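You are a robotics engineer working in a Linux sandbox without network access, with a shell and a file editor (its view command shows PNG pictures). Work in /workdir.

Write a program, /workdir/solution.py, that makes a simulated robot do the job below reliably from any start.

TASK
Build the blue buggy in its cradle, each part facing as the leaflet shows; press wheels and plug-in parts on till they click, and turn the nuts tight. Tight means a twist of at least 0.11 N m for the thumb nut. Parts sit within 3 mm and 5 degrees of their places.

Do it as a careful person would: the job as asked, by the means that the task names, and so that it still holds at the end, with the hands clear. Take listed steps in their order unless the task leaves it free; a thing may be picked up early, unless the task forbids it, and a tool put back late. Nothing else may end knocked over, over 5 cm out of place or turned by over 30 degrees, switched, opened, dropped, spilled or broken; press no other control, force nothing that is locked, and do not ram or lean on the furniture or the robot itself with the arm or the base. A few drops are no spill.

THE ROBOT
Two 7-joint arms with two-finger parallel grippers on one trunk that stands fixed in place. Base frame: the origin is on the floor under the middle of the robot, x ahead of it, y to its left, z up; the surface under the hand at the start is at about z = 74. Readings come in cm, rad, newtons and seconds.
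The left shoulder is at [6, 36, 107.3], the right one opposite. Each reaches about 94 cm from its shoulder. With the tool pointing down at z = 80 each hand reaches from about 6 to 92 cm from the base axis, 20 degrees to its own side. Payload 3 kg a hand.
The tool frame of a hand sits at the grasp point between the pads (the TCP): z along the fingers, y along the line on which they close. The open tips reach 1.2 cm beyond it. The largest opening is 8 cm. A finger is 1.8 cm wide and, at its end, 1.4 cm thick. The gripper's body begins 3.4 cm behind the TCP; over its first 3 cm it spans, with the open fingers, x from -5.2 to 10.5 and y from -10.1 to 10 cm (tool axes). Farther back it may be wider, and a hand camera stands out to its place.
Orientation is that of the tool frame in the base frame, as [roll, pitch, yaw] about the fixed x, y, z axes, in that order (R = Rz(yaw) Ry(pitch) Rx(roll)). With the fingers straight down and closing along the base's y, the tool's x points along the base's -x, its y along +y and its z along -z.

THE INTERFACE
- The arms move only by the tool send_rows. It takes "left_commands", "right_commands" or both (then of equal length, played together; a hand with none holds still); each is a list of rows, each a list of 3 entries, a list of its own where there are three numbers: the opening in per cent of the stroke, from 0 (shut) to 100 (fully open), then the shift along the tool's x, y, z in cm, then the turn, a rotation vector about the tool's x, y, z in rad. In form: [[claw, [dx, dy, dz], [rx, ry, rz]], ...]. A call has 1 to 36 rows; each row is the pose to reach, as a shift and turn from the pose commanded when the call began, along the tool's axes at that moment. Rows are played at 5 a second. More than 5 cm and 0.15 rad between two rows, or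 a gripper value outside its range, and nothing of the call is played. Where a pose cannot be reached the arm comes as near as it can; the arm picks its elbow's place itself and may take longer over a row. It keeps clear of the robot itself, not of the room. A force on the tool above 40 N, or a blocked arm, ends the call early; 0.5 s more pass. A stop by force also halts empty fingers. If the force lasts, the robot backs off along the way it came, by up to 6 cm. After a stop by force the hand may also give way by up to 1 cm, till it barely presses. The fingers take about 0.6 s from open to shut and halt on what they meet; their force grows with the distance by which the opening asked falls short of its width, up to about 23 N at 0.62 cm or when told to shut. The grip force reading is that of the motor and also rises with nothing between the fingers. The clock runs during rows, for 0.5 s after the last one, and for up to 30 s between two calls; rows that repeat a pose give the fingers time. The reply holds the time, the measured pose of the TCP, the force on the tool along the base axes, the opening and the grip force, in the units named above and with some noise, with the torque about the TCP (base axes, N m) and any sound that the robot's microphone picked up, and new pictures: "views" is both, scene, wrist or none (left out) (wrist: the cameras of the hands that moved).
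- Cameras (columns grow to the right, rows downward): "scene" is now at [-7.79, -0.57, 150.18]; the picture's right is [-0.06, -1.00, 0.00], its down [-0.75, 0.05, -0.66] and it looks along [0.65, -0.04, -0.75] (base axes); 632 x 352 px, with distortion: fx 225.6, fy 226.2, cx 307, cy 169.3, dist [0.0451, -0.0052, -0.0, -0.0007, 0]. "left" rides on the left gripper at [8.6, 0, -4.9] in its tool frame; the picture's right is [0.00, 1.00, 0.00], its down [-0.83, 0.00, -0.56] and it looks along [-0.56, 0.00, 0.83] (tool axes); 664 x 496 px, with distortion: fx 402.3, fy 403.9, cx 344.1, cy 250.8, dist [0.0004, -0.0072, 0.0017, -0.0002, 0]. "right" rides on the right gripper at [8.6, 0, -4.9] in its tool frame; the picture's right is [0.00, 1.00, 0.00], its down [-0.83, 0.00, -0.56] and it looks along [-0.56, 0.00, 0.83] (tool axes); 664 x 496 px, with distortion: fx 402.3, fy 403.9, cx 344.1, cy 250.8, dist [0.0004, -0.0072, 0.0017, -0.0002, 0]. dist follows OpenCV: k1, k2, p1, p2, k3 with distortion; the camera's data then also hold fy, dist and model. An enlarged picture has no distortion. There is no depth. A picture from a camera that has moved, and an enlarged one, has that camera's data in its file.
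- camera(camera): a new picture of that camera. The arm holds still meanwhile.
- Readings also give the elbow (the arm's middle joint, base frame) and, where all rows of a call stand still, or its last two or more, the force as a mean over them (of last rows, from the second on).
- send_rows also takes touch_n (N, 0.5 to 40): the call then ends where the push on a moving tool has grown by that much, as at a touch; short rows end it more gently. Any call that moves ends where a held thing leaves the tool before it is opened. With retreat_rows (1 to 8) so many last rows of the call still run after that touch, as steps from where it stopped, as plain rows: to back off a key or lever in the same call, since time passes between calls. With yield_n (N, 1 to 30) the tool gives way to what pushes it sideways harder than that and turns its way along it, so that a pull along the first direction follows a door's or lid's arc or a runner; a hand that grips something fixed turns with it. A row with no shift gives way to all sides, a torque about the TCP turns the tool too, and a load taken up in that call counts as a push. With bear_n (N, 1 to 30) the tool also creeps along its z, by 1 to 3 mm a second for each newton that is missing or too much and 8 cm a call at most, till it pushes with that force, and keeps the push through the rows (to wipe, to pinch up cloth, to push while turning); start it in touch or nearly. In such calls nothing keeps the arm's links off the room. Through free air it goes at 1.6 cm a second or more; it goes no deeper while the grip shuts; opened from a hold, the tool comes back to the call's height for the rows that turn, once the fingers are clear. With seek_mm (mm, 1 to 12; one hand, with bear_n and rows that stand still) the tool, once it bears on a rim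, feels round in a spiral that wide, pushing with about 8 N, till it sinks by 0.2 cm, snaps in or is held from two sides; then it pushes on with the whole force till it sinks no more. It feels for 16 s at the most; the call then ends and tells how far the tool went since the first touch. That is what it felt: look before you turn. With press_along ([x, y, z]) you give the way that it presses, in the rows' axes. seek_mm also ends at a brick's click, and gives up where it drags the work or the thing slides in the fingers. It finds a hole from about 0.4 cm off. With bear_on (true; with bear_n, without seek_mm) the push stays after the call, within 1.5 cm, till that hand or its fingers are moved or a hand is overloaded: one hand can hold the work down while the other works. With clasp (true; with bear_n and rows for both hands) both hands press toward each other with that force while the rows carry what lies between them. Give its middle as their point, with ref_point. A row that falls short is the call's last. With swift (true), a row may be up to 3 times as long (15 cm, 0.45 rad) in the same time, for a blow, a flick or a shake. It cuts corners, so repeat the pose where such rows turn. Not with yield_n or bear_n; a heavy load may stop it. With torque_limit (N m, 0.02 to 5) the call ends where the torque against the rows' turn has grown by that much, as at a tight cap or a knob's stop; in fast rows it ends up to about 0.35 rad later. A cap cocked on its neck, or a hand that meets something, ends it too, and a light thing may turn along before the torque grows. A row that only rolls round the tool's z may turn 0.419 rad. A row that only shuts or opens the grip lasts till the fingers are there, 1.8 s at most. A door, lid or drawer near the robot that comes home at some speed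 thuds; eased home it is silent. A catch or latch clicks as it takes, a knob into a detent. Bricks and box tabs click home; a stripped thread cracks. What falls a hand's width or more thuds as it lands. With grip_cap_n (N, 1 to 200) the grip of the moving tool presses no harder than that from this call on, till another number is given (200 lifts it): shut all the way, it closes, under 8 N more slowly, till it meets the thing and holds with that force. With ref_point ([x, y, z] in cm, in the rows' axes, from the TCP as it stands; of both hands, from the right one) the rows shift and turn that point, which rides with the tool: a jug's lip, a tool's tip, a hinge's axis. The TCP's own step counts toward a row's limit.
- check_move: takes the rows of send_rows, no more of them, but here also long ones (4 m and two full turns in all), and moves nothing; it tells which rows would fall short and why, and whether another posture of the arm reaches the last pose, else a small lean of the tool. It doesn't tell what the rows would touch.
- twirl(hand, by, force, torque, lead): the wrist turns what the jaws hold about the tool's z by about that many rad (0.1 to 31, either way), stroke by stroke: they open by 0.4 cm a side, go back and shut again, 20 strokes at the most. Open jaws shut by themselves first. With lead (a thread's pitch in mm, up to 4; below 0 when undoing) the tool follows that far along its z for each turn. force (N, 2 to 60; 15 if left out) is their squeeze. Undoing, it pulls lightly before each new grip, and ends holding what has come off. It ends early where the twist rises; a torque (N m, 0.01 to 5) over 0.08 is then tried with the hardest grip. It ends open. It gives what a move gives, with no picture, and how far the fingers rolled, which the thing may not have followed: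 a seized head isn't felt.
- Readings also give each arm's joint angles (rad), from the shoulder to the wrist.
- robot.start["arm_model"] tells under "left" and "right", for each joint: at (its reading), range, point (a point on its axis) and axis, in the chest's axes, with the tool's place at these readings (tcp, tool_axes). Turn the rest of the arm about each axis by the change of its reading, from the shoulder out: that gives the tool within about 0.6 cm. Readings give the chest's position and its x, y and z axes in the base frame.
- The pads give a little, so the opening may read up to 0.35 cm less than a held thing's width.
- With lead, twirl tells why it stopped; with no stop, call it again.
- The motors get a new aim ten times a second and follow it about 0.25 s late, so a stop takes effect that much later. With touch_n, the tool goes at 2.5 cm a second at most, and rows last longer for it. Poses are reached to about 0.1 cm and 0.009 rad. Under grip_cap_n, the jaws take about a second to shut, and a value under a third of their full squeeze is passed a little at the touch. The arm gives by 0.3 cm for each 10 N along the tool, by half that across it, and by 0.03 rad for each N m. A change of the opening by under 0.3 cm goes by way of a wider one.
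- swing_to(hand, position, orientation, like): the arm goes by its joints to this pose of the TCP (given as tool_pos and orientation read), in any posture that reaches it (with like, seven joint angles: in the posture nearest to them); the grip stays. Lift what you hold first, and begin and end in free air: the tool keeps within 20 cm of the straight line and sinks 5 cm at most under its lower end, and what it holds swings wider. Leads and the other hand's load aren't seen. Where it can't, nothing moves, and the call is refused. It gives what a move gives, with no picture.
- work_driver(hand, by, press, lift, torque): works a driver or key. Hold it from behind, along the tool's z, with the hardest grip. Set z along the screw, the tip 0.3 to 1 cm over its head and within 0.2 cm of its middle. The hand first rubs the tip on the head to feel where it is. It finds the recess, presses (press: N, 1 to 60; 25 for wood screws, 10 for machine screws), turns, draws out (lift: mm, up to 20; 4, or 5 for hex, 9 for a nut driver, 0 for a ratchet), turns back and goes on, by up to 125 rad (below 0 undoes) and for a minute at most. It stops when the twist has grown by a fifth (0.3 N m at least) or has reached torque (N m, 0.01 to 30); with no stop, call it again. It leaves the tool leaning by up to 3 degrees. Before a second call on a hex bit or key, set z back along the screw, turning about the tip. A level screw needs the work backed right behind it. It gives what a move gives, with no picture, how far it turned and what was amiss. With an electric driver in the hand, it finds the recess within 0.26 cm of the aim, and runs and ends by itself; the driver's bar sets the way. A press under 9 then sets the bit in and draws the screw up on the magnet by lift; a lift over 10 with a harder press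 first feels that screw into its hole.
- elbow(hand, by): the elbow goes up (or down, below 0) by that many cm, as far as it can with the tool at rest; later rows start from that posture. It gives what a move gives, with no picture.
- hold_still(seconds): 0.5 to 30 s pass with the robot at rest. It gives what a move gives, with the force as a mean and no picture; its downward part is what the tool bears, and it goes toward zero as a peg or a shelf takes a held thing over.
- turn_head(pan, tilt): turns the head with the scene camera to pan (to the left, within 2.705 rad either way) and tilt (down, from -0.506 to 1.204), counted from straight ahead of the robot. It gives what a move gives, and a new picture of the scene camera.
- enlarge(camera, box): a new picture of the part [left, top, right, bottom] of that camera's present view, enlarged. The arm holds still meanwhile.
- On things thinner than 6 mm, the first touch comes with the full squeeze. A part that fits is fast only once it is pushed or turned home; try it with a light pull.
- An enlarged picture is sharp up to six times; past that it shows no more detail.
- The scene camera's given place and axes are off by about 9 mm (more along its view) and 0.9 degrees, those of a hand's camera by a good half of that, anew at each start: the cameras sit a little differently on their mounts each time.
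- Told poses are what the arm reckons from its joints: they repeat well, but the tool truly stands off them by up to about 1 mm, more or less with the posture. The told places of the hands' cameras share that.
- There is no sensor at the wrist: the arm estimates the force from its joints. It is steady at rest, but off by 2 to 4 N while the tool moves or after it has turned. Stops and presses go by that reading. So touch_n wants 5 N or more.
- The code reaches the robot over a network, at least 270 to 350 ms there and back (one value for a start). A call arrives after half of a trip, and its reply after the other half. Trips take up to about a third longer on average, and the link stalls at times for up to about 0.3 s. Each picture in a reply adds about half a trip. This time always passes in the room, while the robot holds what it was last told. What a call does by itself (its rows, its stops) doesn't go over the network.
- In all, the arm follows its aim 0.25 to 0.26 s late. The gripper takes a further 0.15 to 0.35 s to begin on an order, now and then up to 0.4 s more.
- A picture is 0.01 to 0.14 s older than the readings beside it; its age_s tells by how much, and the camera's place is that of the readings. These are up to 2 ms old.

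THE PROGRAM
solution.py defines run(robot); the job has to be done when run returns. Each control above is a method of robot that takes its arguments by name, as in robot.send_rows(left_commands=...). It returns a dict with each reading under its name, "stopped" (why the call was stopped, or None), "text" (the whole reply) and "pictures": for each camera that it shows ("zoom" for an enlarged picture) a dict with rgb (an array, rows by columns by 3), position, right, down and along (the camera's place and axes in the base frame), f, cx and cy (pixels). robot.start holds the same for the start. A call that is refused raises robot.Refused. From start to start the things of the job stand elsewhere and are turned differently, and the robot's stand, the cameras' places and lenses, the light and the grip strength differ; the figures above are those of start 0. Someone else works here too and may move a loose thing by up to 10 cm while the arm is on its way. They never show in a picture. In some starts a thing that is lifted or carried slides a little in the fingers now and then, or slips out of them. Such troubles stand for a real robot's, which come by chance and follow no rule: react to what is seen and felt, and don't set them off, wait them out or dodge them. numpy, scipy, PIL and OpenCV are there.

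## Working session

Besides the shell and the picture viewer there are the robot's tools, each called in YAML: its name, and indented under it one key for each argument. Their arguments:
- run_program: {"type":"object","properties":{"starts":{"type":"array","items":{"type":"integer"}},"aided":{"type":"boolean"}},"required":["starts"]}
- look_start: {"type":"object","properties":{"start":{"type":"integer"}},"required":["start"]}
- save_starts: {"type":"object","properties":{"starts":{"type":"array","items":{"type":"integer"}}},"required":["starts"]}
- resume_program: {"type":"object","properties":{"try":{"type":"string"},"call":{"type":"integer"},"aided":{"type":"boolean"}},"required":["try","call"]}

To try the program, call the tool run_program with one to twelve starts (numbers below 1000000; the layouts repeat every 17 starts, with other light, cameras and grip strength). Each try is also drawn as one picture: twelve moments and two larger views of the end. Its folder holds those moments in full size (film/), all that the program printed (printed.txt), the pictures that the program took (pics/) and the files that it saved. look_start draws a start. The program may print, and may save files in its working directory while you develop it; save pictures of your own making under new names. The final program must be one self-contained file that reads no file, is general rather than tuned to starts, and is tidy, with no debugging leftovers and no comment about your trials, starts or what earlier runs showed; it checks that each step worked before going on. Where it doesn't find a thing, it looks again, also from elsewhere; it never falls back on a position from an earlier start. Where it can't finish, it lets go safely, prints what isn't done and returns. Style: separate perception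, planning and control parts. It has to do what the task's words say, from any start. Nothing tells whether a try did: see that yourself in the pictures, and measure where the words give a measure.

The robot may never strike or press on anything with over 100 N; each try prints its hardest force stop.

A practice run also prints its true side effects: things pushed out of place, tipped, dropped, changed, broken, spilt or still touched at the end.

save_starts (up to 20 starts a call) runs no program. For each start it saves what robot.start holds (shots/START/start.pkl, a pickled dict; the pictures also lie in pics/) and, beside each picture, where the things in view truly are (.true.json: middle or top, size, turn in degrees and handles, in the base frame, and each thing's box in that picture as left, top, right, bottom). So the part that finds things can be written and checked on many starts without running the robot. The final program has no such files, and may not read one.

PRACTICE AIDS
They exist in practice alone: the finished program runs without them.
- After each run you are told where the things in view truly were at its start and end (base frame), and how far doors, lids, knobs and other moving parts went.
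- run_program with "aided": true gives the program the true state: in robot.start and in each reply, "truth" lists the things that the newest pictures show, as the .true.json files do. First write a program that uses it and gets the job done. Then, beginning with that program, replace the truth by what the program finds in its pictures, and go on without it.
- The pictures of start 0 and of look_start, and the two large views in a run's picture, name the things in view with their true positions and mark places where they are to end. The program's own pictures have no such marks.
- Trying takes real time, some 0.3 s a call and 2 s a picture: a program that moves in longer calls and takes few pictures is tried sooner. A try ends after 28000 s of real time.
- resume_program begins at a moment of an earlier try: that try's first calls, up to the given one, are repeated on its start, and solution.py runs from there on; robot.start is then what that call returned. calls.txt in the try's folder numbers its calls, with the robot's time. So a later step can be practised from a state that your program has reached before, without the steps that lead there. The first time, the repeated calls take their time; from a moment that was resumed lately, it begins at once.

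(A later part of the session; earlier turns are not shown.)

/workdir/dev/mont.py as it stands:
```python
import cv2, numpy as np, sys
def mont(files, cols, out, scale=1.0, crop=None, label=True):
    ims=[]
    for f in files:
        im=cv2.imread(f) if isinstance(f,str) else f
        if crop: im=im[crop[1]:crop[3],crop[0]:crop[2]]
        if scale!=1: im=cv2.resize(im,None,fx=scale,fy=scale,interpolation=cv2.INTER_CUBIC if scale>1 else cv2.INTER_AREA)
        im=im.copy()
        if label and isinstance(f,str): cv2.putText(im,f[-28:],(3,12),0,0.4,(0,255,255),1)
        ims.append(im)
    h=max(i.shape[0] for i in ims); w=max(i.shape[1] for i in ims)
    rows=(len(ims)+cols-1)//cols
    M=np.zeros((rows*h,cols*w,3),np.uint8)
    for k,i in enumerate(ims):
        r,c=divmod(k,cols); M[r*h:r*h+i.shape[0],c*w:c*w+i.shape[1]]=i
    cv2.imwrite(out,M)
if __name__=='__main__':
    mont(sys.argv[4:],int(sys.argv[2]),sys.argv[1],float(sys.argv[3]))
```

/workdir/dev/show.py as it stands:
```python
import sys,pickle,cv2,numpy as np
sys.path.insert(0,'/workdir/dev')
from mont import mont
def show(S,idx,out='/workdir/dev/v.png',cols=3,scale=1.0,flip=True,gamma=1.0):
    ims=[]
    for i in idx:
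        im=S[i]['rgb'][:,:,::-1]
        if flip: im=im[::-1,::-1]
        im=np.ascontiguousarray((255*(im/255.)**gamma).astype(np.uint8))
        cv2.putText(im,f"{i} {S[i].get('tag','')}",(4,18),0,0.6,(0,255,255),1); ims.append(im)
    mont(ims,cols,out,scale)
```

View /workdir/dev/v2.png

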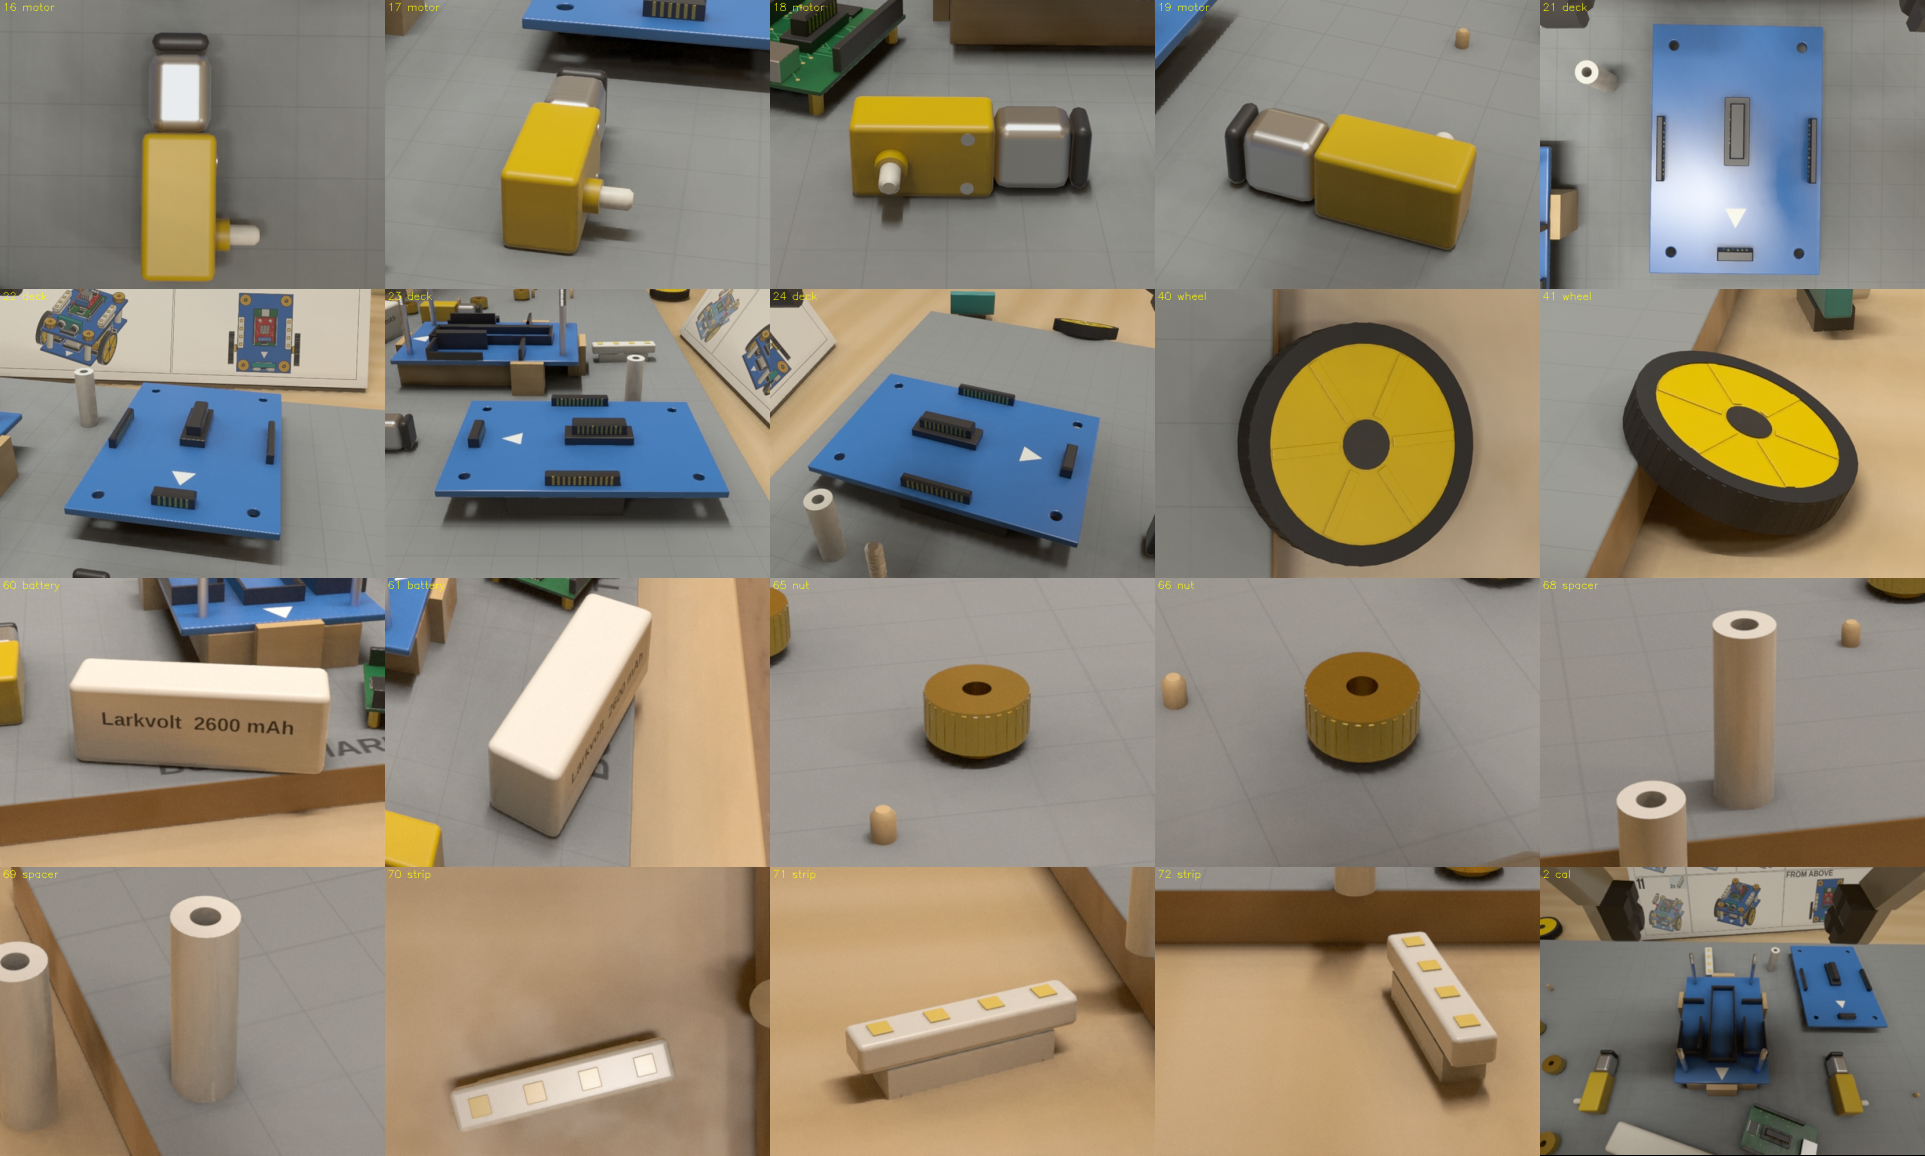

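```bash
mkdir -p /workdir/src && cd /workdir && cat > src/a_geometry.py <<'E'
"""Builds the blue buggy in its cradle, in the order of the leaflet.

Lengths are in cm, angles in rad, and a pose is a 4 x 4 matrix. The file has five parts:
geometry, the kit (shapes and places of the parts), perception, planning and control.
"""
import itertools
from dataclasses import dataclass, field

import cv2
import numpy as np
from scipy.spatial.transform import Rotation

# ======================================================================================
# Geometry
# ======================================================================================

X, Y, Z = np.eye(3)
DEG = np.pi / 180


def unit(v):
    v = np.asarray(v, float)
    return v / (np.linalg.norm(v, axis=-1, keepdims=True) + 1e-12)


def dot(a, b):
    return np.einsum('...i,...i->...', a, b)


def pose(rotation=np.eye(3), position=(0, 0, 0)):
    T = np.eye(4)
    T[:3, :3], T[:3, 3] = rotation, position
    return T


def shift(vector):
    return pose(position=vector)


def turn(rotvec):
    return pose(cv2.Rodrigues(np.asarray(rotvec, float))[0])


def inverse(T):
    return pose(T[:3, :3].T, -T[:3, :3].T @ T[:3, 3])


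def apply(T, points):
    return np.asarray(points) @ T[:3, :3].T + T[:3, 3]


def rotvec_of(T):
    return Rotation.from_matrix(T[:3, :3]).as_rotvec()


def nudged(T, step):
    """T shifted by step[:3] and turned about its own origin by step[3:], in the outer axes."""
    return pose(turn(step[3:])[:3, :3] @ T[:3, :3], T[:3, 3] + step[:3])


def step_between(A, B):
    """The step for which nudged(A, step) is B."""
    return np.r_[B[:3, 3] - A[:3, 3], rotvec_of(B[:3, :3] @ A[:3, :3].T)]


def apart(A, B):
    """The distance and the angle between two poses."""
    step = step_between(A, B)
    return np.linalg.norm(step[:3]), np.linalg.norm(step[3:])


def aligning(a, b):
    """The rotation vector of the least turn that takes direction a to direction b."""
    normal = np.cross(a, b)
    return unit(normal) * np.arctan2(np.linalg.norm(normal), a @ b)


@dataclass
class Solid:
    """A block, or with an axis the rod inside that block, in one paint."""
    low: np.ndarray
    high: np.ndarray
    paint: str
    axis: int = -1
    fillet: float = 0.0
    outlined: bool = True

    def edges(self, spacing):
        """Rows of point, tangent, the two normals that meet there, and radius of rounding."""
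        middle, half = (self.low + self.high) / 2, (self.high - self.low) / 2
        for k in range(3) if self.axis < 0 else [self.axis]:
            along, u, v = np.roll(np.eye(3), -k, 0)
            radius = self.fillet if self.axis < 0 else half @ u
            count = int(round(2 * (half[k] - self.fillet) / spacing))
            for a, b, i in itertools.product((u, -u), (v, -v), range(count)):
                offset = along * (half[k] - self.fillet) * ((2 * i + 1) / count - 1)
                yield np.r_[middle + (a + b) * (half - radius) + offset, along, a, b, radius]
            if self.axis >= 0:
                count = max(10, int(2 * np.pi * radius / spacing))
                for end, angle in itertools.product((along, -along), np.arange(count) * 2 * np.pi / count):
                    out = u * np.cos(angle) + v * np.sin(angle)
                    point = middle + out * (radius - self.fillet) + end * (half[k] - self.fillet)
                    yield np.r_[point, np.cross(along, out), out, end, self.fillet]

    def patches(self, spacing):
        """Rows of point, normal and area that cover the surface."""
        middle, half = (self.low + self.high) / 2, (self.high - self.low) / 2
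        counts = np.ceil(2 * half / spacing).astype(int)
        ticks = [h * ((2 * np.arange(n) + 1) / n - 1) for h, n in zip(half, counts)]
        cell = 2 * half / counts
        for k in range(3) if self.axis < 0 else [self.axis]:
            along, u, v = np.roll(np.eye(3), -k, 0)
            i, j = (k + 1) % 3, (k + 2) % 3
            for end, a, b in itertools.product((along, -along), ticks[i], ticks[j]):
                if self.axis < 0 or np.hypot(a, b) < half[i]:
                    yield np.r_[middle + end * half[k] + a * u + b * v, end, cell[i] * cell[j]]
            if self.axis >= 0:
                count = max(6, int(2 * np.pi * half[i] / spacing))
                for c, angle in itertools.product(ticks[k], np.arange(count) * 2 * np.pi / count):
                    out = u * np.cos(angle) + v * np.sin(angle)
                    yield np.r_[middle + out * half[i] + c * along, out, cell[k] * 2 * np.pi * half[i] / count]


def span(extent):
    """A pair of bounds, from such a pair or from a half width about zero."""
    return sorted(extent) if np.ndim(extent) else (-extent, extent)


def block(x, y, z, paint, **options):
    low, high = np.array([span(x), span(y), span(z)], float).T
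    return Solid(low, high, paint, **options)


def rod(x, y, z, radius, paint, **options):
    """A rod along the one coordinate that is given as a pair of bounds."""
    axis = [np.ndim(c) for c in (x, y, z)].index(1)
    bounds = [c if np.ndim(c) else (c - radius, c + radius) for c in (x, y, z)]
    return block(*bounds, paint, axis=axis, **options)


class Shape:
    """A rigid set of solids, with samples of its edges and its surface."""

    def __init__(self, solids, spacing=None):
        self.solids = solids
        low, high = np.array([s.low for s in solids]), np.array([s.high for s in solids])
        self.middles, self.halves = (low + high) / 2, (high - low) / 2
        self.low, self.high = low.min(0), high.max(0)
        self.middle, self.radius = (self.low + self.high) / 2, np.linalg.norm(self.high - self.low) / 2
        self.corners = np.array(list(itertools.product(*zip(self.low, self.high))))
        self.paints = np.array([PAINT_NAMES.index(s.paint) for s in solids])
        self.rods = np.flatnonzero([s.axis >= 0 for s in solids])
        self.across = np.array([np.arange(3) != solids[i].axis for i in self.rods], float).reshape(-1, 3)
        self.rod_radii = dot(self.halves[self.rods], self.across) / 2
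        if spacing:
            self.edges = np.array([np.r_[row, i] for i, s in enumerate(solids) if s.outlined
                                   for row in s.edges(spacing)])
            patches = np.array([np.r_[row, i] for i, s in enumerate(solids) for row in s.patches(spacing)])
            self.patches = patches[self.distance(patches[:, :3] + 0.005 * patches[:, 3:6]) > 0]

    def distance(self, points):
        """Signed distance of points from the surface."""
        offset = np.abs(points[:, None] - self.middles)
        beyond = offset - self.halves
        if len(self.rods):
            radial = np.sqrt(dot(offset[:, self.rods] ** 2, self.across)) - self.rod_radii
            axial = dot(beyond[:, self.rods], 1 - self.across)
            beyond[:, self.rods] = np.stack([radial, axial, np.minimum(axial, 0) - 1e3], -1)
        outside = np.maximum(beyond, 0)
        return (np.sqrt(dot(outside, outside)) + np.minimum(beyond.max(-1), 0)).min(1)

    def cast(self, eye, rays):
        """How far each ray from eye goes till it meets each solid (infinite for a miss)."""
        origin = eye - self.middles
        slope = 1 / np.where(np.abs(rays) < 1e-9, 1e-9, rays)
        enter, leave = np.full((2, len(rays), len(origin)), [[[0.0]], [[np.inf]]])
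        for k in range(3):
            middle, half = np.outer(slope[:, k], -origin[:, k]), np.outer(np.abs(slope[:, k]), self.halves[:, k])
            enter, leave = np.maximum(enter, middle - half), np.minimum(leave, middle + half)
        if len(self.rods):
            flat = origin[self.rods] * self.across
            a, b = rays ** 2 @ self.across.T + 1e-12, rays @ flat.T
            square = b * b - a * (dot(flat, flat) - self.rod_radii ** 2)
            root = np.sqrt(np.abs(square)) * np.sign(square)
            enter[:, self.rods] = np.maximum(enter[:, self.rods], (-b - root) / a)
            leave[:, self.rods] = np.minimum(leave[:, self.rods], (-b + root) / a)
        return np.where(enter < leave, enter, np.inf)


@dataclass(eq=False)
class Body:
    """A shape at a pose."""
    shape: Shape
    pose: np.ndarray

    @property
    def middle(self):
        return apply(self.pose, self.shape.middle)

    @property
    def corners(self):
        return apply(self.pose, self.shape.corners)

    @property
    def skin(self):
        return apply(self.pose, self.shape.patches[:, :3])

    def distance(self, points):
        return self.shape.distance((points - self.pose[:3, 3]) @ self.pose[:3, :3])

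    def cast(self, eye, rays):
        return self.shape.cast((eye - self.pose[:3, 3]) @ self.pose[:3, :3], rays @ self.pose[:3, :3])


def first_hits(bodies, eye, rays):
    """The depth and the paint of what each ray from eye meets first (paint -1 for nothing)."""
    depth, paint = np.full(len(rays), np.inf), np.full(len(rays), -1)
    for body in bodies:
        towards = body.middle - eye
        near = np.flatnonzero(towards @ towards - (rays @ towards) ** 2 < body.shape.radius ** 2)
        if len(near):
            depths = body.cast(eye, rays[near])
            first, least = depths.argmin(1), depths.min(1)
            nearer = least < depth[near]
            depth[near[nearer]], paint[near[nearer]] = least[nearer], body.shape.paints[first[nearer]]
    return depth, paint
E
python3 - <<'E'
import sys; sys.path.insert(0,'dev')
from show import *
S=pickle.load(open('runs/003_start0/shots.pkl','rb'))
for i in range(59,75): print(i,S[i]['tag'],S[i]['tool'][:3,3].round(1),S[i]['q'],S[i]['read']['left_elbow'],S[i]['along'].round(2))
print([t for s in S for t in s['read'].get('truth',[]) if t['name'] not in('drive motor','buggy battery','deck spacer','upper deck','drive wheel','thumb nut','computer board','driver board')][:1], {t['name']:t['size'] for s in S for t in s['read'].get('truth',[])})
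ims=[]
for k in (1,3,5,8,11,14):
    d=pickle.load(open(f'shots/{k}/start.pkl','rb'))
    ims.append(d['pictures']['left']); print({a:np.round(d['pictures']['left'][a],4).tolist() for a in('f','cx','cy','dist')},d['pictures']['left']['rgb'].shape,d['pictures']['scene']['rgb'].shape,d['pictures']['scene']['f'], (d['pictures']['left']['position']-d['left_tool_pos']).round(2),d['pictures']['left']['along'])
show(ims,range(6),cols=3,scale=0.9)
E
```

```text
59 battery [49.4  6.  90.5] [1.014, 0.531, -0.574, 1.84, 0.511, 1.459, 0.204] [21.4, 19.71, 131.0] [ 0.  0. -1.]
60 battery [32.5  8.3 89.7] [0.504, -0.173, 0.215, 2.854, -1.23, 0.206, 1.733] [7.4, 33.21, 139.8] [ 0.85 -0.15 -0.5 ]
61 battery [ 48.6  20.7 102.7] [1.435, -0.916, -1.234, 2.676, -1.182, 0.63, -0.054] [10.6, 60.2, 128.7] [ 0.5  -0.73 -0.46]
62 battery [42.  -2.2 90.5] [2.143, 0.866, -1.337, 2.162, 0.716, 1.023, 1.607] [-1.01, 10.42, 126.31] [ 0.26  0.72 -0.64]
63 battery [49.2  8.5 92.3] [2.3, -1.372, -1.504, 2.231, -1.377, 1.501, -1.227] [32.7, 53.51, 114.12] [-0.48 -0.28 -0.83]
64 nut [57.8 19.7 89.5] [2.431, -1.159, -1.841, 1.676, -0.733, 1.693, 0.812] [33.8, 49.4, 117.9] [-0.  0. -1.]
65 nut [40.9 22.  88.7] [0.895, -0.108, -0.75, 2.787, -1.815, 0.058, 1.759] [12.0, 37.5, 139.42] [ 0.85 -0.15 -0.5 ]
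66 nut [50.4 11.5 89.4] [1.778, 0.531, -1.194, 2.32, 0.347, 0.721, 1.56] [9.71, 16.2, 133.0] [ 0.26  0.72 -0.64]
67 spacer [48.8 25.8 90.8] [0.393, 0.269, -0.209, 2.14, 0.154, 1.337, 0.091] [21.59, 31.4, 135.59] [-0.  0. -1.]
68 spacer [31.9 28.  90. ] [0.316, -0.34, 0.407, 2.978, 2.34, -0.133, -1.813] [1.7, 34.0, 139.6] [ 0.85 -0.15 -0.5 ]
69 spacer [41.4 17.6 90.7] [-0.846, -1.169, 1.539, 2.599, 1.082, 1.093, 1.047] [-7.0, 8.82, 119.9] [ 0.27  0.72 -0.64]
70 strip [66.8 39.5 87.7] [-2.531, -1.145, 2.073, 1.288, 0.728, 1.799, -0.463] [35.08, 24.51, 116.69] [-0. -0. -1.]
71 strip [50.  41.6 86.9] [-1.25, 0.298, 1.255, 2.724, 0.96, -0.222, -1.237] [17.09, 44.7, 136.71] [ 0.85 -0.15 -0.5 ]
72 strip [62.5 52.1 86.9] [-0.703, 0.513, 0.349, 1.943, 0.307, 0.913, -2.166] [24.8, 48.2, 131.0] [-0.   -0.86 -0.5 ]
73 strip [59.5 31.2 87.7] [0.672, 0.311, -0.534, 2.304, -0.222, 0.531, 1.574] [21.5, 29.11, 135.2] [ 0.26  0.72 -0.65]
74 strip [66.7 41.9 89.5] [-0.606, 0.471, 0.536, 1.983, -0.34, 0.773, -2.487] [25.39, 44.3, 132.21] [-0.48 -0.28 -0.83]
[] {'drive motor': [2.2, 6.4, 3.1], 'buggy battery': [2.4, 9.2, 3.3], 'deck spacer': [1.2, 1.2, 3.8], 'upper deck': [9.6, 14.0, 3.2], 'drive wheel': [5.8, 5.7, 1.4], 'thumb nut': [2.0, 2.0, 1.2], 'computer board': [4.2, 6.6, 2.1], 'driver board': [3.4, 4.4, 2.3]}
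{'f': 402.3, 'cx': 344.1, 'cy': 250.8, 'dist': [0.0004, -0.0072, 0.0017, -0.0002, 0.0]} (496, 664, 3) (352, 632, 3) 248.7 [-8.63  0.01  4.88] [ 5.609e-01 -3.000e-04 -8.278e-01]
{'f': 402.3, 'cx': 344.1, 'cy': 250.8, 'dist': [0.0004, -0.0072, 0.0017, -0.0002, 0.0]} (496, 664, 3) (352, 632, 3) 253.5 [-8.62 -0.04  4.85] [ 0.5604  0.0018 -0.8282]
{'f': 402.3, 'cx': 344.1, 'cy': 250.8, 'dist': [0.0004, -0.0072, 0.0017, -0.0002, 0.0]} (496, 664, 3) (352, 632, 3) 250.7 [-8.54 -0.02  4.85] [ 0.5638  0.0013 -0.8259]
{'f': 402.3, 'cx': 344.1, 'cy': 250.8, 'dist': [0.0004, -0.0072, 0.0017, -0.0002, 0.0]} (496, 664, 3) (352, 632, 3) 257.8 [-8.61 -0.03  4.87] [ 5.636e-01  8.000e-04 -8.260e-01]
{'f': 402.3, 'cx': 344.1, 'cy': 250.8, 'dist': [0.0004, -0.0072, 0.0017, -0.0002, 0.0]} (496, 664, 3) (352, 632, 3) 247.7 [-8.58  0.05  4.88] [ 5.628e-01  1.000e-04 -8.266e-01]
{'f': 402.3, 'cx': 344.1, 'cy': 250.8, 'dist': [0.0004, -0.0072, 0.0017, -0.0002, 0.0]} (496, 664, 3) (352, 632, 3) 276.4 [-8.58 -0.04  4.88] [ 5.640e-01 -2.000e-04 -8.258e-01]
```

View /workdir/dev/v.png

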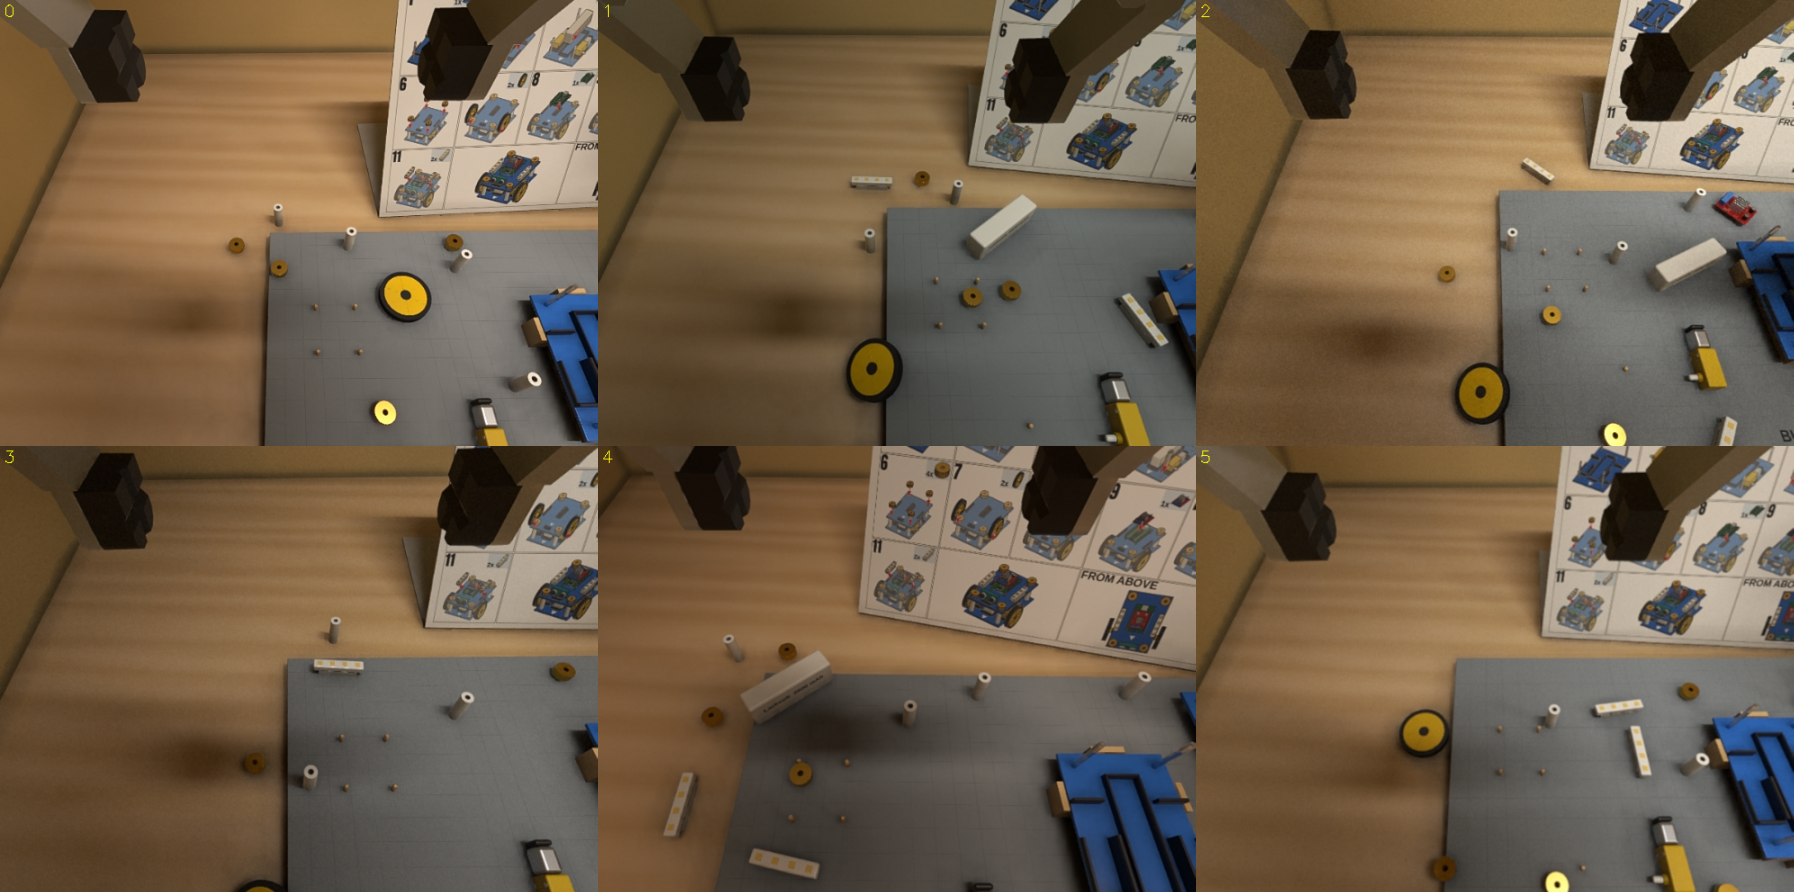

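```bash
cd /workdir && cat > src/b_kit.py <<'E'


# ======================================================================================
# The kit
# ======================================================================================

PAINTS = {k: 0 for k in 'mat wood blue black white yellow brass green red teal steel sky'.split()}
PAINT_NAMES = list(PAINTS)
SIDES = (1, -1)
POSTS = [(x, y) for x in (5.85, -5.85) for y in (3.65, -3.65)]

CHASSIS = Shape(
    [block(7, 4.8, (-0.3, 0), 'blue'), block((-6.2, -5.55), 0.3, (0, 0.02), 'white', outlined=False)]
    + [rod(x, y, (0, 5.2), 0.22, 'steel', fillet=0.15) for x, y in POSTS]
    + [solid for s in SIDES for solid in (
        block(4.93, (1.3 * s, 1.5 * s), (0, 0.7), 'black'),
        block((4.73 * s, 4.93 * s), 1.5, (0, 0.7), 'black'),
        block((-4.1, -0.15), (2.3 * s, 2.55 * s), (0, 1.3), 'black'),
        block((-4.1, -0.15), (4.6 * s, 4.8 * s), (0, 0.45), 'black'),
        block((-4.25, -4.05), (2.3 * s, 4.8 * s), (0, 0.8), 'black'),
        block((2.6, 2.8), (2.3 * s, 4.8 * s), (0, 0.8), 'black'))], 0.5)
DECK = Shape(
    [block(7, 4.8, (-0.3, 0), 'blue'), block((-3.8, -3.35), 0.25, (0, 0.02), 'white', outlined=False),
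     block((-0.9, 2.9), 0.7, (0, 0.4), 'black'), block((-0.5, 2.5), 0.4, (0.4, 1.1), 'black'),
     block((-6.1, -5.5), 1, (0, 0.6), 'black'), block(3.5, 2.5, (-2.1, -0.3), 'black')]
    + [block((-1.8, 1.8), (4.0 * s, 4.3 * s), (0, 0.6), 'black') for s in SIDES]
    + [rod(x, y, (0, 0.005), 0.3, 'black') for x, y in POSTS], 0.5)
MOTOR = Shape(
    [block((-3.2, 0.5), 0.95, 1.1, 'yellow', fillet=0.15), block((0.5, 2.6), 0.78, 1, 'steel', fillet=0.4),
     block((2.6, 3.2), 0.7, 0.9, 'black', fillet=0.25),
     rod(-2.1, (0.95, 1.3), 0, 0.42, 'yellow'), rod(-2.1, (1.3, 2.15), 0, 0.27, 'white', fillet=0.08)], 0.3)
BATTERY = Shape([block(4.6, 1.2, 1.65, 'white', fillet=0.2)], 0.5)
SPACER = Shape([rod(0, 0, (-1.9, 1.9), 0.6, 'white'), rod(0, 0, (-1.905, 1.905), 0.27, 'black')], 0.2)
NUT = Shape([rod(0, 0, (0.25, 1.2), 1, 'brass'), rod(0, 0, (0, 0.25), 0.7, 'brass'), rod(0, 0, (-0.005, 1.205), 0.27, 'black')], 0.2)
WHEEL = Shape([rod(0, 0, (0.5, 1.4), 2.87, 'black'), rod(0, 0, (0.495, 1.405), 2.35, 'yellow'),
               rod(0, 0, (1, 1.41), 0.58, 'black'), rod(0, 0, (0, 0.5), 0.6, 'yellow')], 0.35)
COMPUTER = Shape(
    [block(3.3, 2.1, (0.8, 0.96), 'green'), block((1.9, 3.2), 0.65, (0.96, 1.6), 'steel'),
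     block((-1.7, 1.1), 0.6, (0.96, 1.4), 'black'), block((-1.4, 0.8), 0.3, (1.4, 2.1), 'black'),
     block((-3, -2.1), 0.55, (0.96, 1.05), 'black')]
    + [block((-3.2, 2), (1.8 * s, 2.1 * s), (0.96, 1.8), 'black') for s in SIDES]
    + [rod(2.9 * a, 1.7 * b, (0, 0.8), 0.2, 'brass') for a in SIDES for b in SIDES], 0.3)
DRIVER = Shape(
    [block(2.2, 1.7, (0.8, 0.96), 'red'), block((-2.1, -1.4), 1.2, (0.96, 1.8), 'sky'),
     block(0.8, 0.8, (0.96, 2.3), 'steel'), block(1.4, 0.6, (0, 0.8), 'black')]
    + [rod(1.6, 0.9 * s, (0.96, 1.7), 0.3, 'black') for s in SIDES], 0.25)
SENSOR = Shape(
    [block(0.45, 2.25, (0.7, 2.8), 'teal', fillet=0.1), block(0.6, 1.35, (0, 0.7), 'black')]
    + [solid for s in SIDES for solid in (rod((-1.05, -0.45), 1.25 * s, 1.8, 0.78, 'steel'),
                                          rod((-1.06, -1), 1.25 * s, 1.8, 0.62, 'black'))], 0.25)
STRIP = Shape(
    [block(2.8, 0.5, (0.7, 1.3), 'white', fillet=0.12), block(2.1, 0.45, (0, 0.7), 'white')]
    + [block((x - 0.25, x + 0.25), 0.25, (1.3, 1.33), 'yellow') for x in (-2.1, -0.7, 0.7, 2.1)], 0.25)
E
cat > dev/measure.py <<'E'
# gradient-only fitter used to measure the kit
import sys,pickle
sys.path.insert(0,'/workdir/dev')
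for f in ('a_geometry','b_kit'): exec(open(f'/workdir/src/{f}.py').read())
from mont import mont
class V:
    def __init__(s,p,corr=np.eye(4)):
        s.rgb=p['rgb']; s.f=p['f']; s.c=np.array([p['cx'],p['cy']]); s.hand=p.get('hand'); s.p=p
        if 'dist' in p:
            K=np.array([[p['f'],0,p['cx']],[0,p['fy'],p['cy']],[0,0,1]]); K2=K.copy(); K2[1,1]=p['f']
            s.rgb=cv2.undistort(s.rgb,K,np.array(p['dist']),None,K2)
        s.told=pose(Rotation.from_matrix(np.c_[p['right'],p['down'],p['along']]).as_matrix(),p['position']); s.pose=s.told@corr
        s.im=cv2.GaussianBlur(s.rgb.astype(np.float32),(0,0),0.8)
    def project(s,P):
        q=(P-s.pose[:3,3])@s.pose[:3,:3]; return s.c+s.f*q[...,:2]/q[...,2:]
    def ray(s,uv): return unit(np.r_[(np.array(uv)-s.c)/s.f,1]@s.pose[:3,:3].T)
def outline(body,v,others=(),same=True):
    E=body.shape.edges; R=body.pose[:3,:3]; eye=(v.pose[:3,3]-body.pose[:3,3])@R
    w=unit(eye-E[:,:3]); s1,s2=dot(E[:,6:9],w),dot(E[:,9:12],w)
    sil=s1*s2<0; cre=(s1>0.12)&(s2>0.12)&(E[:,12]<0.06)
    k=sil|cre; E,w,sil=E[k],w[k],sil[k]
    b=unit(E[:,6:9]+E[:,9:12]); m=unit(np.cross(E[:,3:6],w)); m*=np.sign(dot(m,b))[:,None]
    Xp=E[:,:3]+E[:,12:13]*np.where(sil[:,None],m,b); own=E[:,13].astype(int)
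    d=np.linalg.norm(Xp-eye,axis=1)
    ok=np.ones(len(d),bool)
    for e in (0.015,-0.015):
        t=body.shape.cast(eye,unit(Xp+e*m-eye)); t[np.arange(len(d)),own]=np.inf
        ok&=t.min(1)>d-0.06
        if e>0: ok&=~((t.min(1)<d+(0.06 if same else 99))&(body.shape.paints[t.argmin(1)]==body.shape.paints[own])&sil)
    ok&=~(~sil&(body.shape.paints[own]==PAINT_NAMES.index('black')))|same
    W=apply(body.pose,Xp)
    if others: ok&=first_hits(others,v.pose[:3,3],unit(W-v.pose[:3,3]))[0]>d-0.1
    uv=v.project(W); ok&=(uv>3).all(1)&(uv<np.array(v.im.shape[1::-1])-4).all(1)
    t2=unit(v.project(W+0.01*E[:,3:6]@R.T)-uv); n=np.c_[-t2[:,1],t2[:,0]]
    n*=np.sign(dot(n,v.project(W+0.01*m@R.T)-uv))[:,None]
    return dict(W=W[ok],uv=uv[ok],n=n[ok],own=own[ok],Xp=Xp[ok],sil=sil[ok],t=t2[ok])
def match(v,o,reach):
    s=np.arange(-int(reach)-2,int(reach)+2.1,0.5)
    if len(o['uv'])==0: return np.zeros(0),np.zeros(0)
    pr=0
    for a in (-1.5,0,1.5):
        g=(o['uv'][:,None]+a*o['t'][:,None]+o['n'][:,None]*s[None,:,None]).astype(np.float32)
        pr=pr+cv2.remap(v.im,g[...,0],g[...,1],cv2.INTER_CUBIC,borderMode=cv2.BORDER_REPLICATE)/3
    G=np.linalg.norm(pr[:,2:]-pr[:,:-2],axis=2); s=s[1:-1]
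    pk=(G[:,1:-1]>=G[:,2:])&(G[:,1:-1]>G[:,:-2]); g=G[:,1:-1]
    sc=pk*g*g/(g*g+25)*np.exp(-0.5*(s[1:-1]/(reach*0.7))**2)
    j=sc.argmax(1); i=np.arange(len(j)); a,b,c=G[i,j],G[i,j+1],G[i,j+2]
    return s[j+1]+0.5*np.clip(0.5*(a-c)/(a-2*b+c-1e-9),-1,1), (b*b/(b*b+25))*(sc.max(1)>0)
def grad(v,o):
    q=(o['W']-v.pose[:3,3])@v.pose[:3,:3]
    return (np.c_[o['n'],-dot(o['n'],q[:,:2])/q[:,2]]*v.f/q[:,2:])@v.pose[:3,:3].T
def fit(body,views,reaches=(20,14,10,7,5,3,2,2),others=(),same=False):
    for reach in reaches:
        J,r,w=[],[],[]
        for v in views:
            o=outline(body,v,others,same); a,b=match(v,o,reach); g=grad(v,o)
            J.append(np.c_[g,np.cross(o['W']-body.pose[:3,3],g)]); r.append(a); w.append(b)
        J,r,w=np.vstack(J),np.concatenate(r),np.concatenate(w); x=np.zeros(6)
        for sg in (reach,reach/2,reach/4,reach/4):
            ww=w/(1+((r-J@x)/sg)**2)**2; x=np.linalg.solve(J.T@(J*ww[:,None])+np.eye(6)*1,J.T@(ww*r))
        body.pose=nudged(body.pose,x)
    return np.mean(w*(abs(r-J@x)<1)),np.median(abs(r-J@x))
def draw(v,bodies,others=(),scale=1,crop=None,gamma=0.7):
    im=(255*(v.rgb[:,:,::-1]/255.)**gamma).astype(np.uint8); im=cv2.resize(im,None,fx=scale,fy=scale,interpolation=cv2.INTER_CUBIC)
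    for b in bodies:
        o=outline(b,v,others)
        for p,s in zip((o['uv']+0.5)*scale-0.5,o['sil']): cv2.circle(im,tuple((p*16).round().astype(int)),14,(255,0,255) if s else (0,255,0),-1,cv2.LINE_AA,4)
    if crop is not None:
        c=(v.project(bodies[0].corners)*scale); a=np.maximum(c.min(0)-crop,0).astype(int); b=(c.max(0)+crop).astype(int); im=im[a[1]:b[1],a[0]:b[0]]
    return np.ascontiguousarray(im[::-1,::-1])
def dims(body,views,fixed,reaches=(6,5,4,3,2,2),cam=(0.03,0.001),others=(),prior=0.15,same=True,tie=None):
    "joint fit of solid bounds, pose and small per-view camera errors. fixed: list of (solid, bound index 0..5)"
    n=len(body.shape.solids); base=[v.pose.copy() for v in views]; sp=np.median(np.linalg.norm(np.diff(body.shape.edges[:,:3],axis=0),axis=1))
    b0=np.array([np.r_[s.low,s.high] for s in body.shape.solids]).ravel(); cur=b0.copy()
    body.shape=Shape(body.shape.solids,sp/2.5)
    for reach in reaches:
        N=6+6*n+6*len(views); J,r,w=[],[],[]
        for k,v in enumerate(views):
            o=outline(body,v,others,same); a,b=match(v,o,reach); g=grad(v,o); j=np.zeros((len(a),N))
            j[:,:6]=np.c_[g,np.cross(o['W']-body.pose[:3,3],g)]
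            j[:,6+6*n+6*k:12+6*n+6*k]=-np.c_[g,np.cross(o['W']-v.pose[:3,3],g)]
            gl=g@body.pose[:3,:3]; u=np.clip((o['Xp']-body.shape.middles[o['own']])/body.shape.halves[o['own']]/2+0.5,0,1)
            for q in range(3):
                j[np.arange(len(a)),6+6*o['own']+q]=gl[:,q]*(1-u[:,q]); j[np.arange(len(a)),9+6*o['own']+q]=gl[:,q]*u[:,q]
            J.append(j); r.append(a); w.append(b*np.where(o['sil'],1,0.2))
        J,r,w=np.vstack(J),np.concatenate(r),np.concatenate(w)
        P=np.r_[np.full(6,1e-3),np.full(6*n,1/prior**2),np.tile(np.repeat(1/np.array(cam)**2,3),len(views))]
        for s_,q in fixed: P[6+6*s_+q]=1e9
        e=np.r_[np.zeros(6),b0-cur,np.concatenate([step_between(v.pose,b) for v,b in zip(views,base)])]
        C=[]
        for i,s_ in enumerate(body.shape.solids):
            if s_.axis>=0:
                c=np.zeros(N); a,b=(s_.axis+1)%3,(s_.axis+2)%3; c[6+6*i+a]=-1;c[9+6*i+a]=1;c[6+6*i+b]=1;c[9+6*i+b]=-1; C.append(c)
            for q in range(3):
                if s_.high[q]-s_.low[q]<0.07: c=np.zeros(N); c[6+6*i+q]=-1;c[9+6*i+q]=1; C.append(c)
        C=np.array(C).reshape(-1,N); x=np.zeros(N)
        for sg in (reach,reach/2,reach/3,reach/3):
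            ww=w/(1+((r-J@x)/sg)**2)**2; H=J.T@(J*ww[:,None])+np.diag(P)+1e8*C.T@C; x=np.linalg.solve(H,J.T@(ww*r)+P*e)
        body.pose=nudged(body.pose,x[:6]); cur=cur+x[6:6+6*n]
        for k,v in enumerate(views): v.pose=nudged(v.pose,x[6+6*n+6*k:12+6*n+6*k])
        body.shape=Shape([Solid(c[:3],np.maximum(c[3:],c[:3]+0.004),s_.paint,s_.axis,s_.fillet,s_.outlined) for c,s_ in zip(cur.reshape(-1,6),body.shape.solids)],sp/2.5)
    sd=np.sqrt(np.diag(np.linalg.inv(H)))[6:6+6*n].reshape(-1,6)
    for s_,d in zip(body.shape.solids,sd):
        if s_.outlined: print('  ',s_.paint,'rod' if s_.axis>=0 else '',' '.join(f"[{s_.low[q]:.3f}{'?' if d[q]>0.04 else ''},{s_.high[q]:.3f}{'?' if d[q+3]>0.04 else ''}]" for q in range(3)))
    print('  med res',np.median(abs(r-J@x)).round(2),'pos',body.pose[:3,3].round(2),'rpy',Rotation.from_matrix(body.pose[:3,:3]).as_euler('xyz',degrees=True).round(1))
E
cat > dev/t1.py <<'E'
exec(open('/workdir/dev/measure.py').read())
from scipy.optimize import least_squares
S=pickle.load(open('runs/003_start0/shots.pkl','rb'))
# feature based first calibration
sift=cv2.SIFT_create(contrastThreshold=0.02); corr={}
for h in('right','left'):
    vs=[V(s) for s in S if s['hand']==h and s['tag'] in('cal','chassis')]
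    F=[sift.detectAndCompute(cv2.cvtColor(v.rgb,cv2.COLOR_RGB2GRAY),None) for v in vs]; M=[]
    for i in range(len(vs)):
        for j in range(i//2*2):
            ms=[a for a,b in cv2.BFMatcher().knnMatch(F[i][1],F[j][1],k=2) if a.distance<0.7*b.distance]
            for m in ms: M.append((i,j,*((np.array(F[i][0][m.queryIdx].pt)-vs[i].c)/vs[i].f),1,*((np.array(F[j][0][m.trainIdx].pt)-vs[j].c)/vs[j].f),1))
    M=np.array(M); I,Jx=M[:,0].astype(int),M[:,1].astype(int); T=np.array([v.told for v in vs])
    def res(x):
        C=T@nudged(np.eye(4),x); a=unit(np.einsum('nij,nj->ni',C[I,:3,:3],M[:,2:5])); b=unit(np.einsum('nij,nj->ni',C[Jx,:3,:3],M[:,5:8]))
        return dot(unit(np.cross(a,b)),C[I,:3,3]-C[Jx,:3,3])
    x=np.zeros(6)
    for fs in(0.5,0.1,0.04): x=least_squares(res,x,loss='cauchy',f_scale=fs).x
    r=res(x); print(h,len(M),x.round(4),np.median(abs(r[abs(r)<0.3])),(abs(r)<0.3).mean()); corr[h]=nudged(np.eye(4),x)
pickle.dump(corr,open('dev/corr0.pkl','wb'))
v=V(S[1],corr['right']); d=v.ray([663-318.5,495-285]); 
v2=V(S[11],corr['right']);
def tri(obs):
    A=0;b=0
    for v,uv in obs:
        d=v.ray([663-uv[0],495-uv[1]]); P=np.eye(3)-np.outer(d,d); A=A+P; b=b+P@v.pose[:3,3]
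    return np.linalg.solve(A,b)
p=tri([(v,(318,476)),(v2,(123,760-498))]); print(p)
c=v.pose[:3,3]+d*(p[2]-v.pose[2,3])/d[2]; print(c)
ims=[]
for i,s in enumerate(S):
    if s['tag']=='chassis':
        v=V(s,corr[s['hand']]); b=Body(CHASSIS,shift(c)); q=fit(b,[v],(8,6,4,3,2,2)); print(i,s['hand'],np.round(q,2),b.pose[:3,3].round(2),(rotvec_of(b.pose)/DEG).round(2))
b=Body(CHASSIS,shift(c)); vs=[V(s,corr[s['hand']]) for s in S if s['tag']=='chassis']
fit(b,vs); dims(b,vs,[(0,0),(0,1),(0,3),(0,4),(0,5)],cam=(0.1,0.003))
mont([draw(vs[i],[b],scale=1.4) for i in (1,5)],2,'dev/v.png')
E
time python3 dev/t1.py
```

```text
right 4651 [-2.12000e-02 -1.96000e-02  2.71017e+01  9.30000e-03  1.68200e-01
  6.19800e-01] 0.031994421437188086 0.8047731670608471
left 4251 [-2.30000e-03 -3.88000e-02  2.71302e+01  1.59800e-01 -1.39600e-01
 -9.51500e-01] 0.05155574437294248 0.7934603622677017
[5.87182194e+01 4.00565042e-02 7.97000814e+01]
[59.00503435  0.31820864 79.70008144]
1 right [nan nan] [59.01  0.32 79.7 ] [0. 0. 0.]
3 right [nan nan] [59.01  0.32 79.7 ] [0. 0. 0.]
5 right [nan nan] [59.01  0.32 79.7 ] [0. 0. 0.]
7 right [nan nan] [59.01  0.32 79.7 ] [0. 0. 0.]
9 right [nan nan] [59.01  0.32 79.7 ] [0. 0. 0.]
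11 right [0.05 0.  ] [59.01  0.32 79.7 ] [-0.16  0.03 -0.02]
13 right [nan nan] [59.01  0.32 79.7 ] [0. 0. 0.]
15 right [nan nan] [59.01  0.32 79.7 ] [0. 0. 0.]
44 left [nan nan] [59.01  0.32 79.7 ] [0. 0. 0.]
46 left [nan nan] [59.01  0.32 79.7 ] [0. 0. 0.]
48 left [nan nan] [59.01  0.32 79.7 ] [0. 0. 0.]
50 left [nan nan] [59.01  0.32 79.7 ] [0. 0. 0.]
52 left [nan nan] [59.01  0.32 79.7 ] [0. 0. 0.]
54 left [0.45 0.  ] [59.01  0.32 79.7 ] [ 0.2   0.04 -0.  ]
56 left [nan nan] [59.01  0.32 79.7 ] [0. 0. 0.]
58 left [nan nan] [59.01  0.32 79.7 ] [0. 0. 0.]
   blue  [-7.000,7.000] [-4.800,4.800] [-0.300?,0.000]
   steel rod [5.630?,6.070?] [3.430?,3.870?] [0.000?,5.200?]
   steel rod [5.630?,6.070?] [-3.870?,-3.430?] [0.000?,5.200?]
   steel rod [-6.070?,-5.630?] [3.430?,3.870?] [0.000?,5.200?]
   steel rod [-6.070?,-5.630?] [-3.870?,-3.430?] [0.000?,5.200?]
   black  [-4.930?,4.930?] [1.300?,1.501?] [-0.002?,0.700?]
   black  [4.730?,4.930?] [-1.500?,1.500?] [0.000?,0.700?]
   black  [-4.100?,-0.150?] [2.300?,2.550?] [-0.000?,1.300?]
   black  [-4.100?,-0.150?] [4.600?,4.800?] [0.000?,0.450?]
   black  [-4.250?,-4.050?] [2.300?,4.800?] [0.000?,0.800?]
   black  [2.600?,2.800?] [2.300?,4.800?] [0.000?,0.800?]
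   black  [-4.930?,4.930?] [-1.501?,-1.300?] [-0.002?,0.704?]
   black  [-4.930?,-4.730?] [-1.500?,1.500?] [0.000?,0.700?]
   black  [-4.100?,-0.150?] [-2.550?,-2.300?] [0.000?,1.300?]
   black  [-4.100?,-0.150?] [-4.800?,-4.600?] [0.000?,0.450?]
   black  [-4.250?,-4.050?] [-4.800?,-2.300?] [0.000?,0.800?]
   black  [2.600?,2.800?] [-4.800?,-2.300?] [0.000?,0.800?]
  med res 0.05 pos [59.03  0.39 79.69] rpy [ 2.4 -0.4 -0.6]
numpy/_core/fromnumeric.py:3860: RuntimeWarning: Mean of empty slice.
  return _methods._mean(a, axis=axis, dtype=dtype,
numpy/_core/_methods.py:144: RuntimeWarning: invalid value encountered in scalar divide
  ret = ret.dtype.type(ret / rcount)

real	0m6.496s
user	0m9.337s
sys	0m0.521s
```

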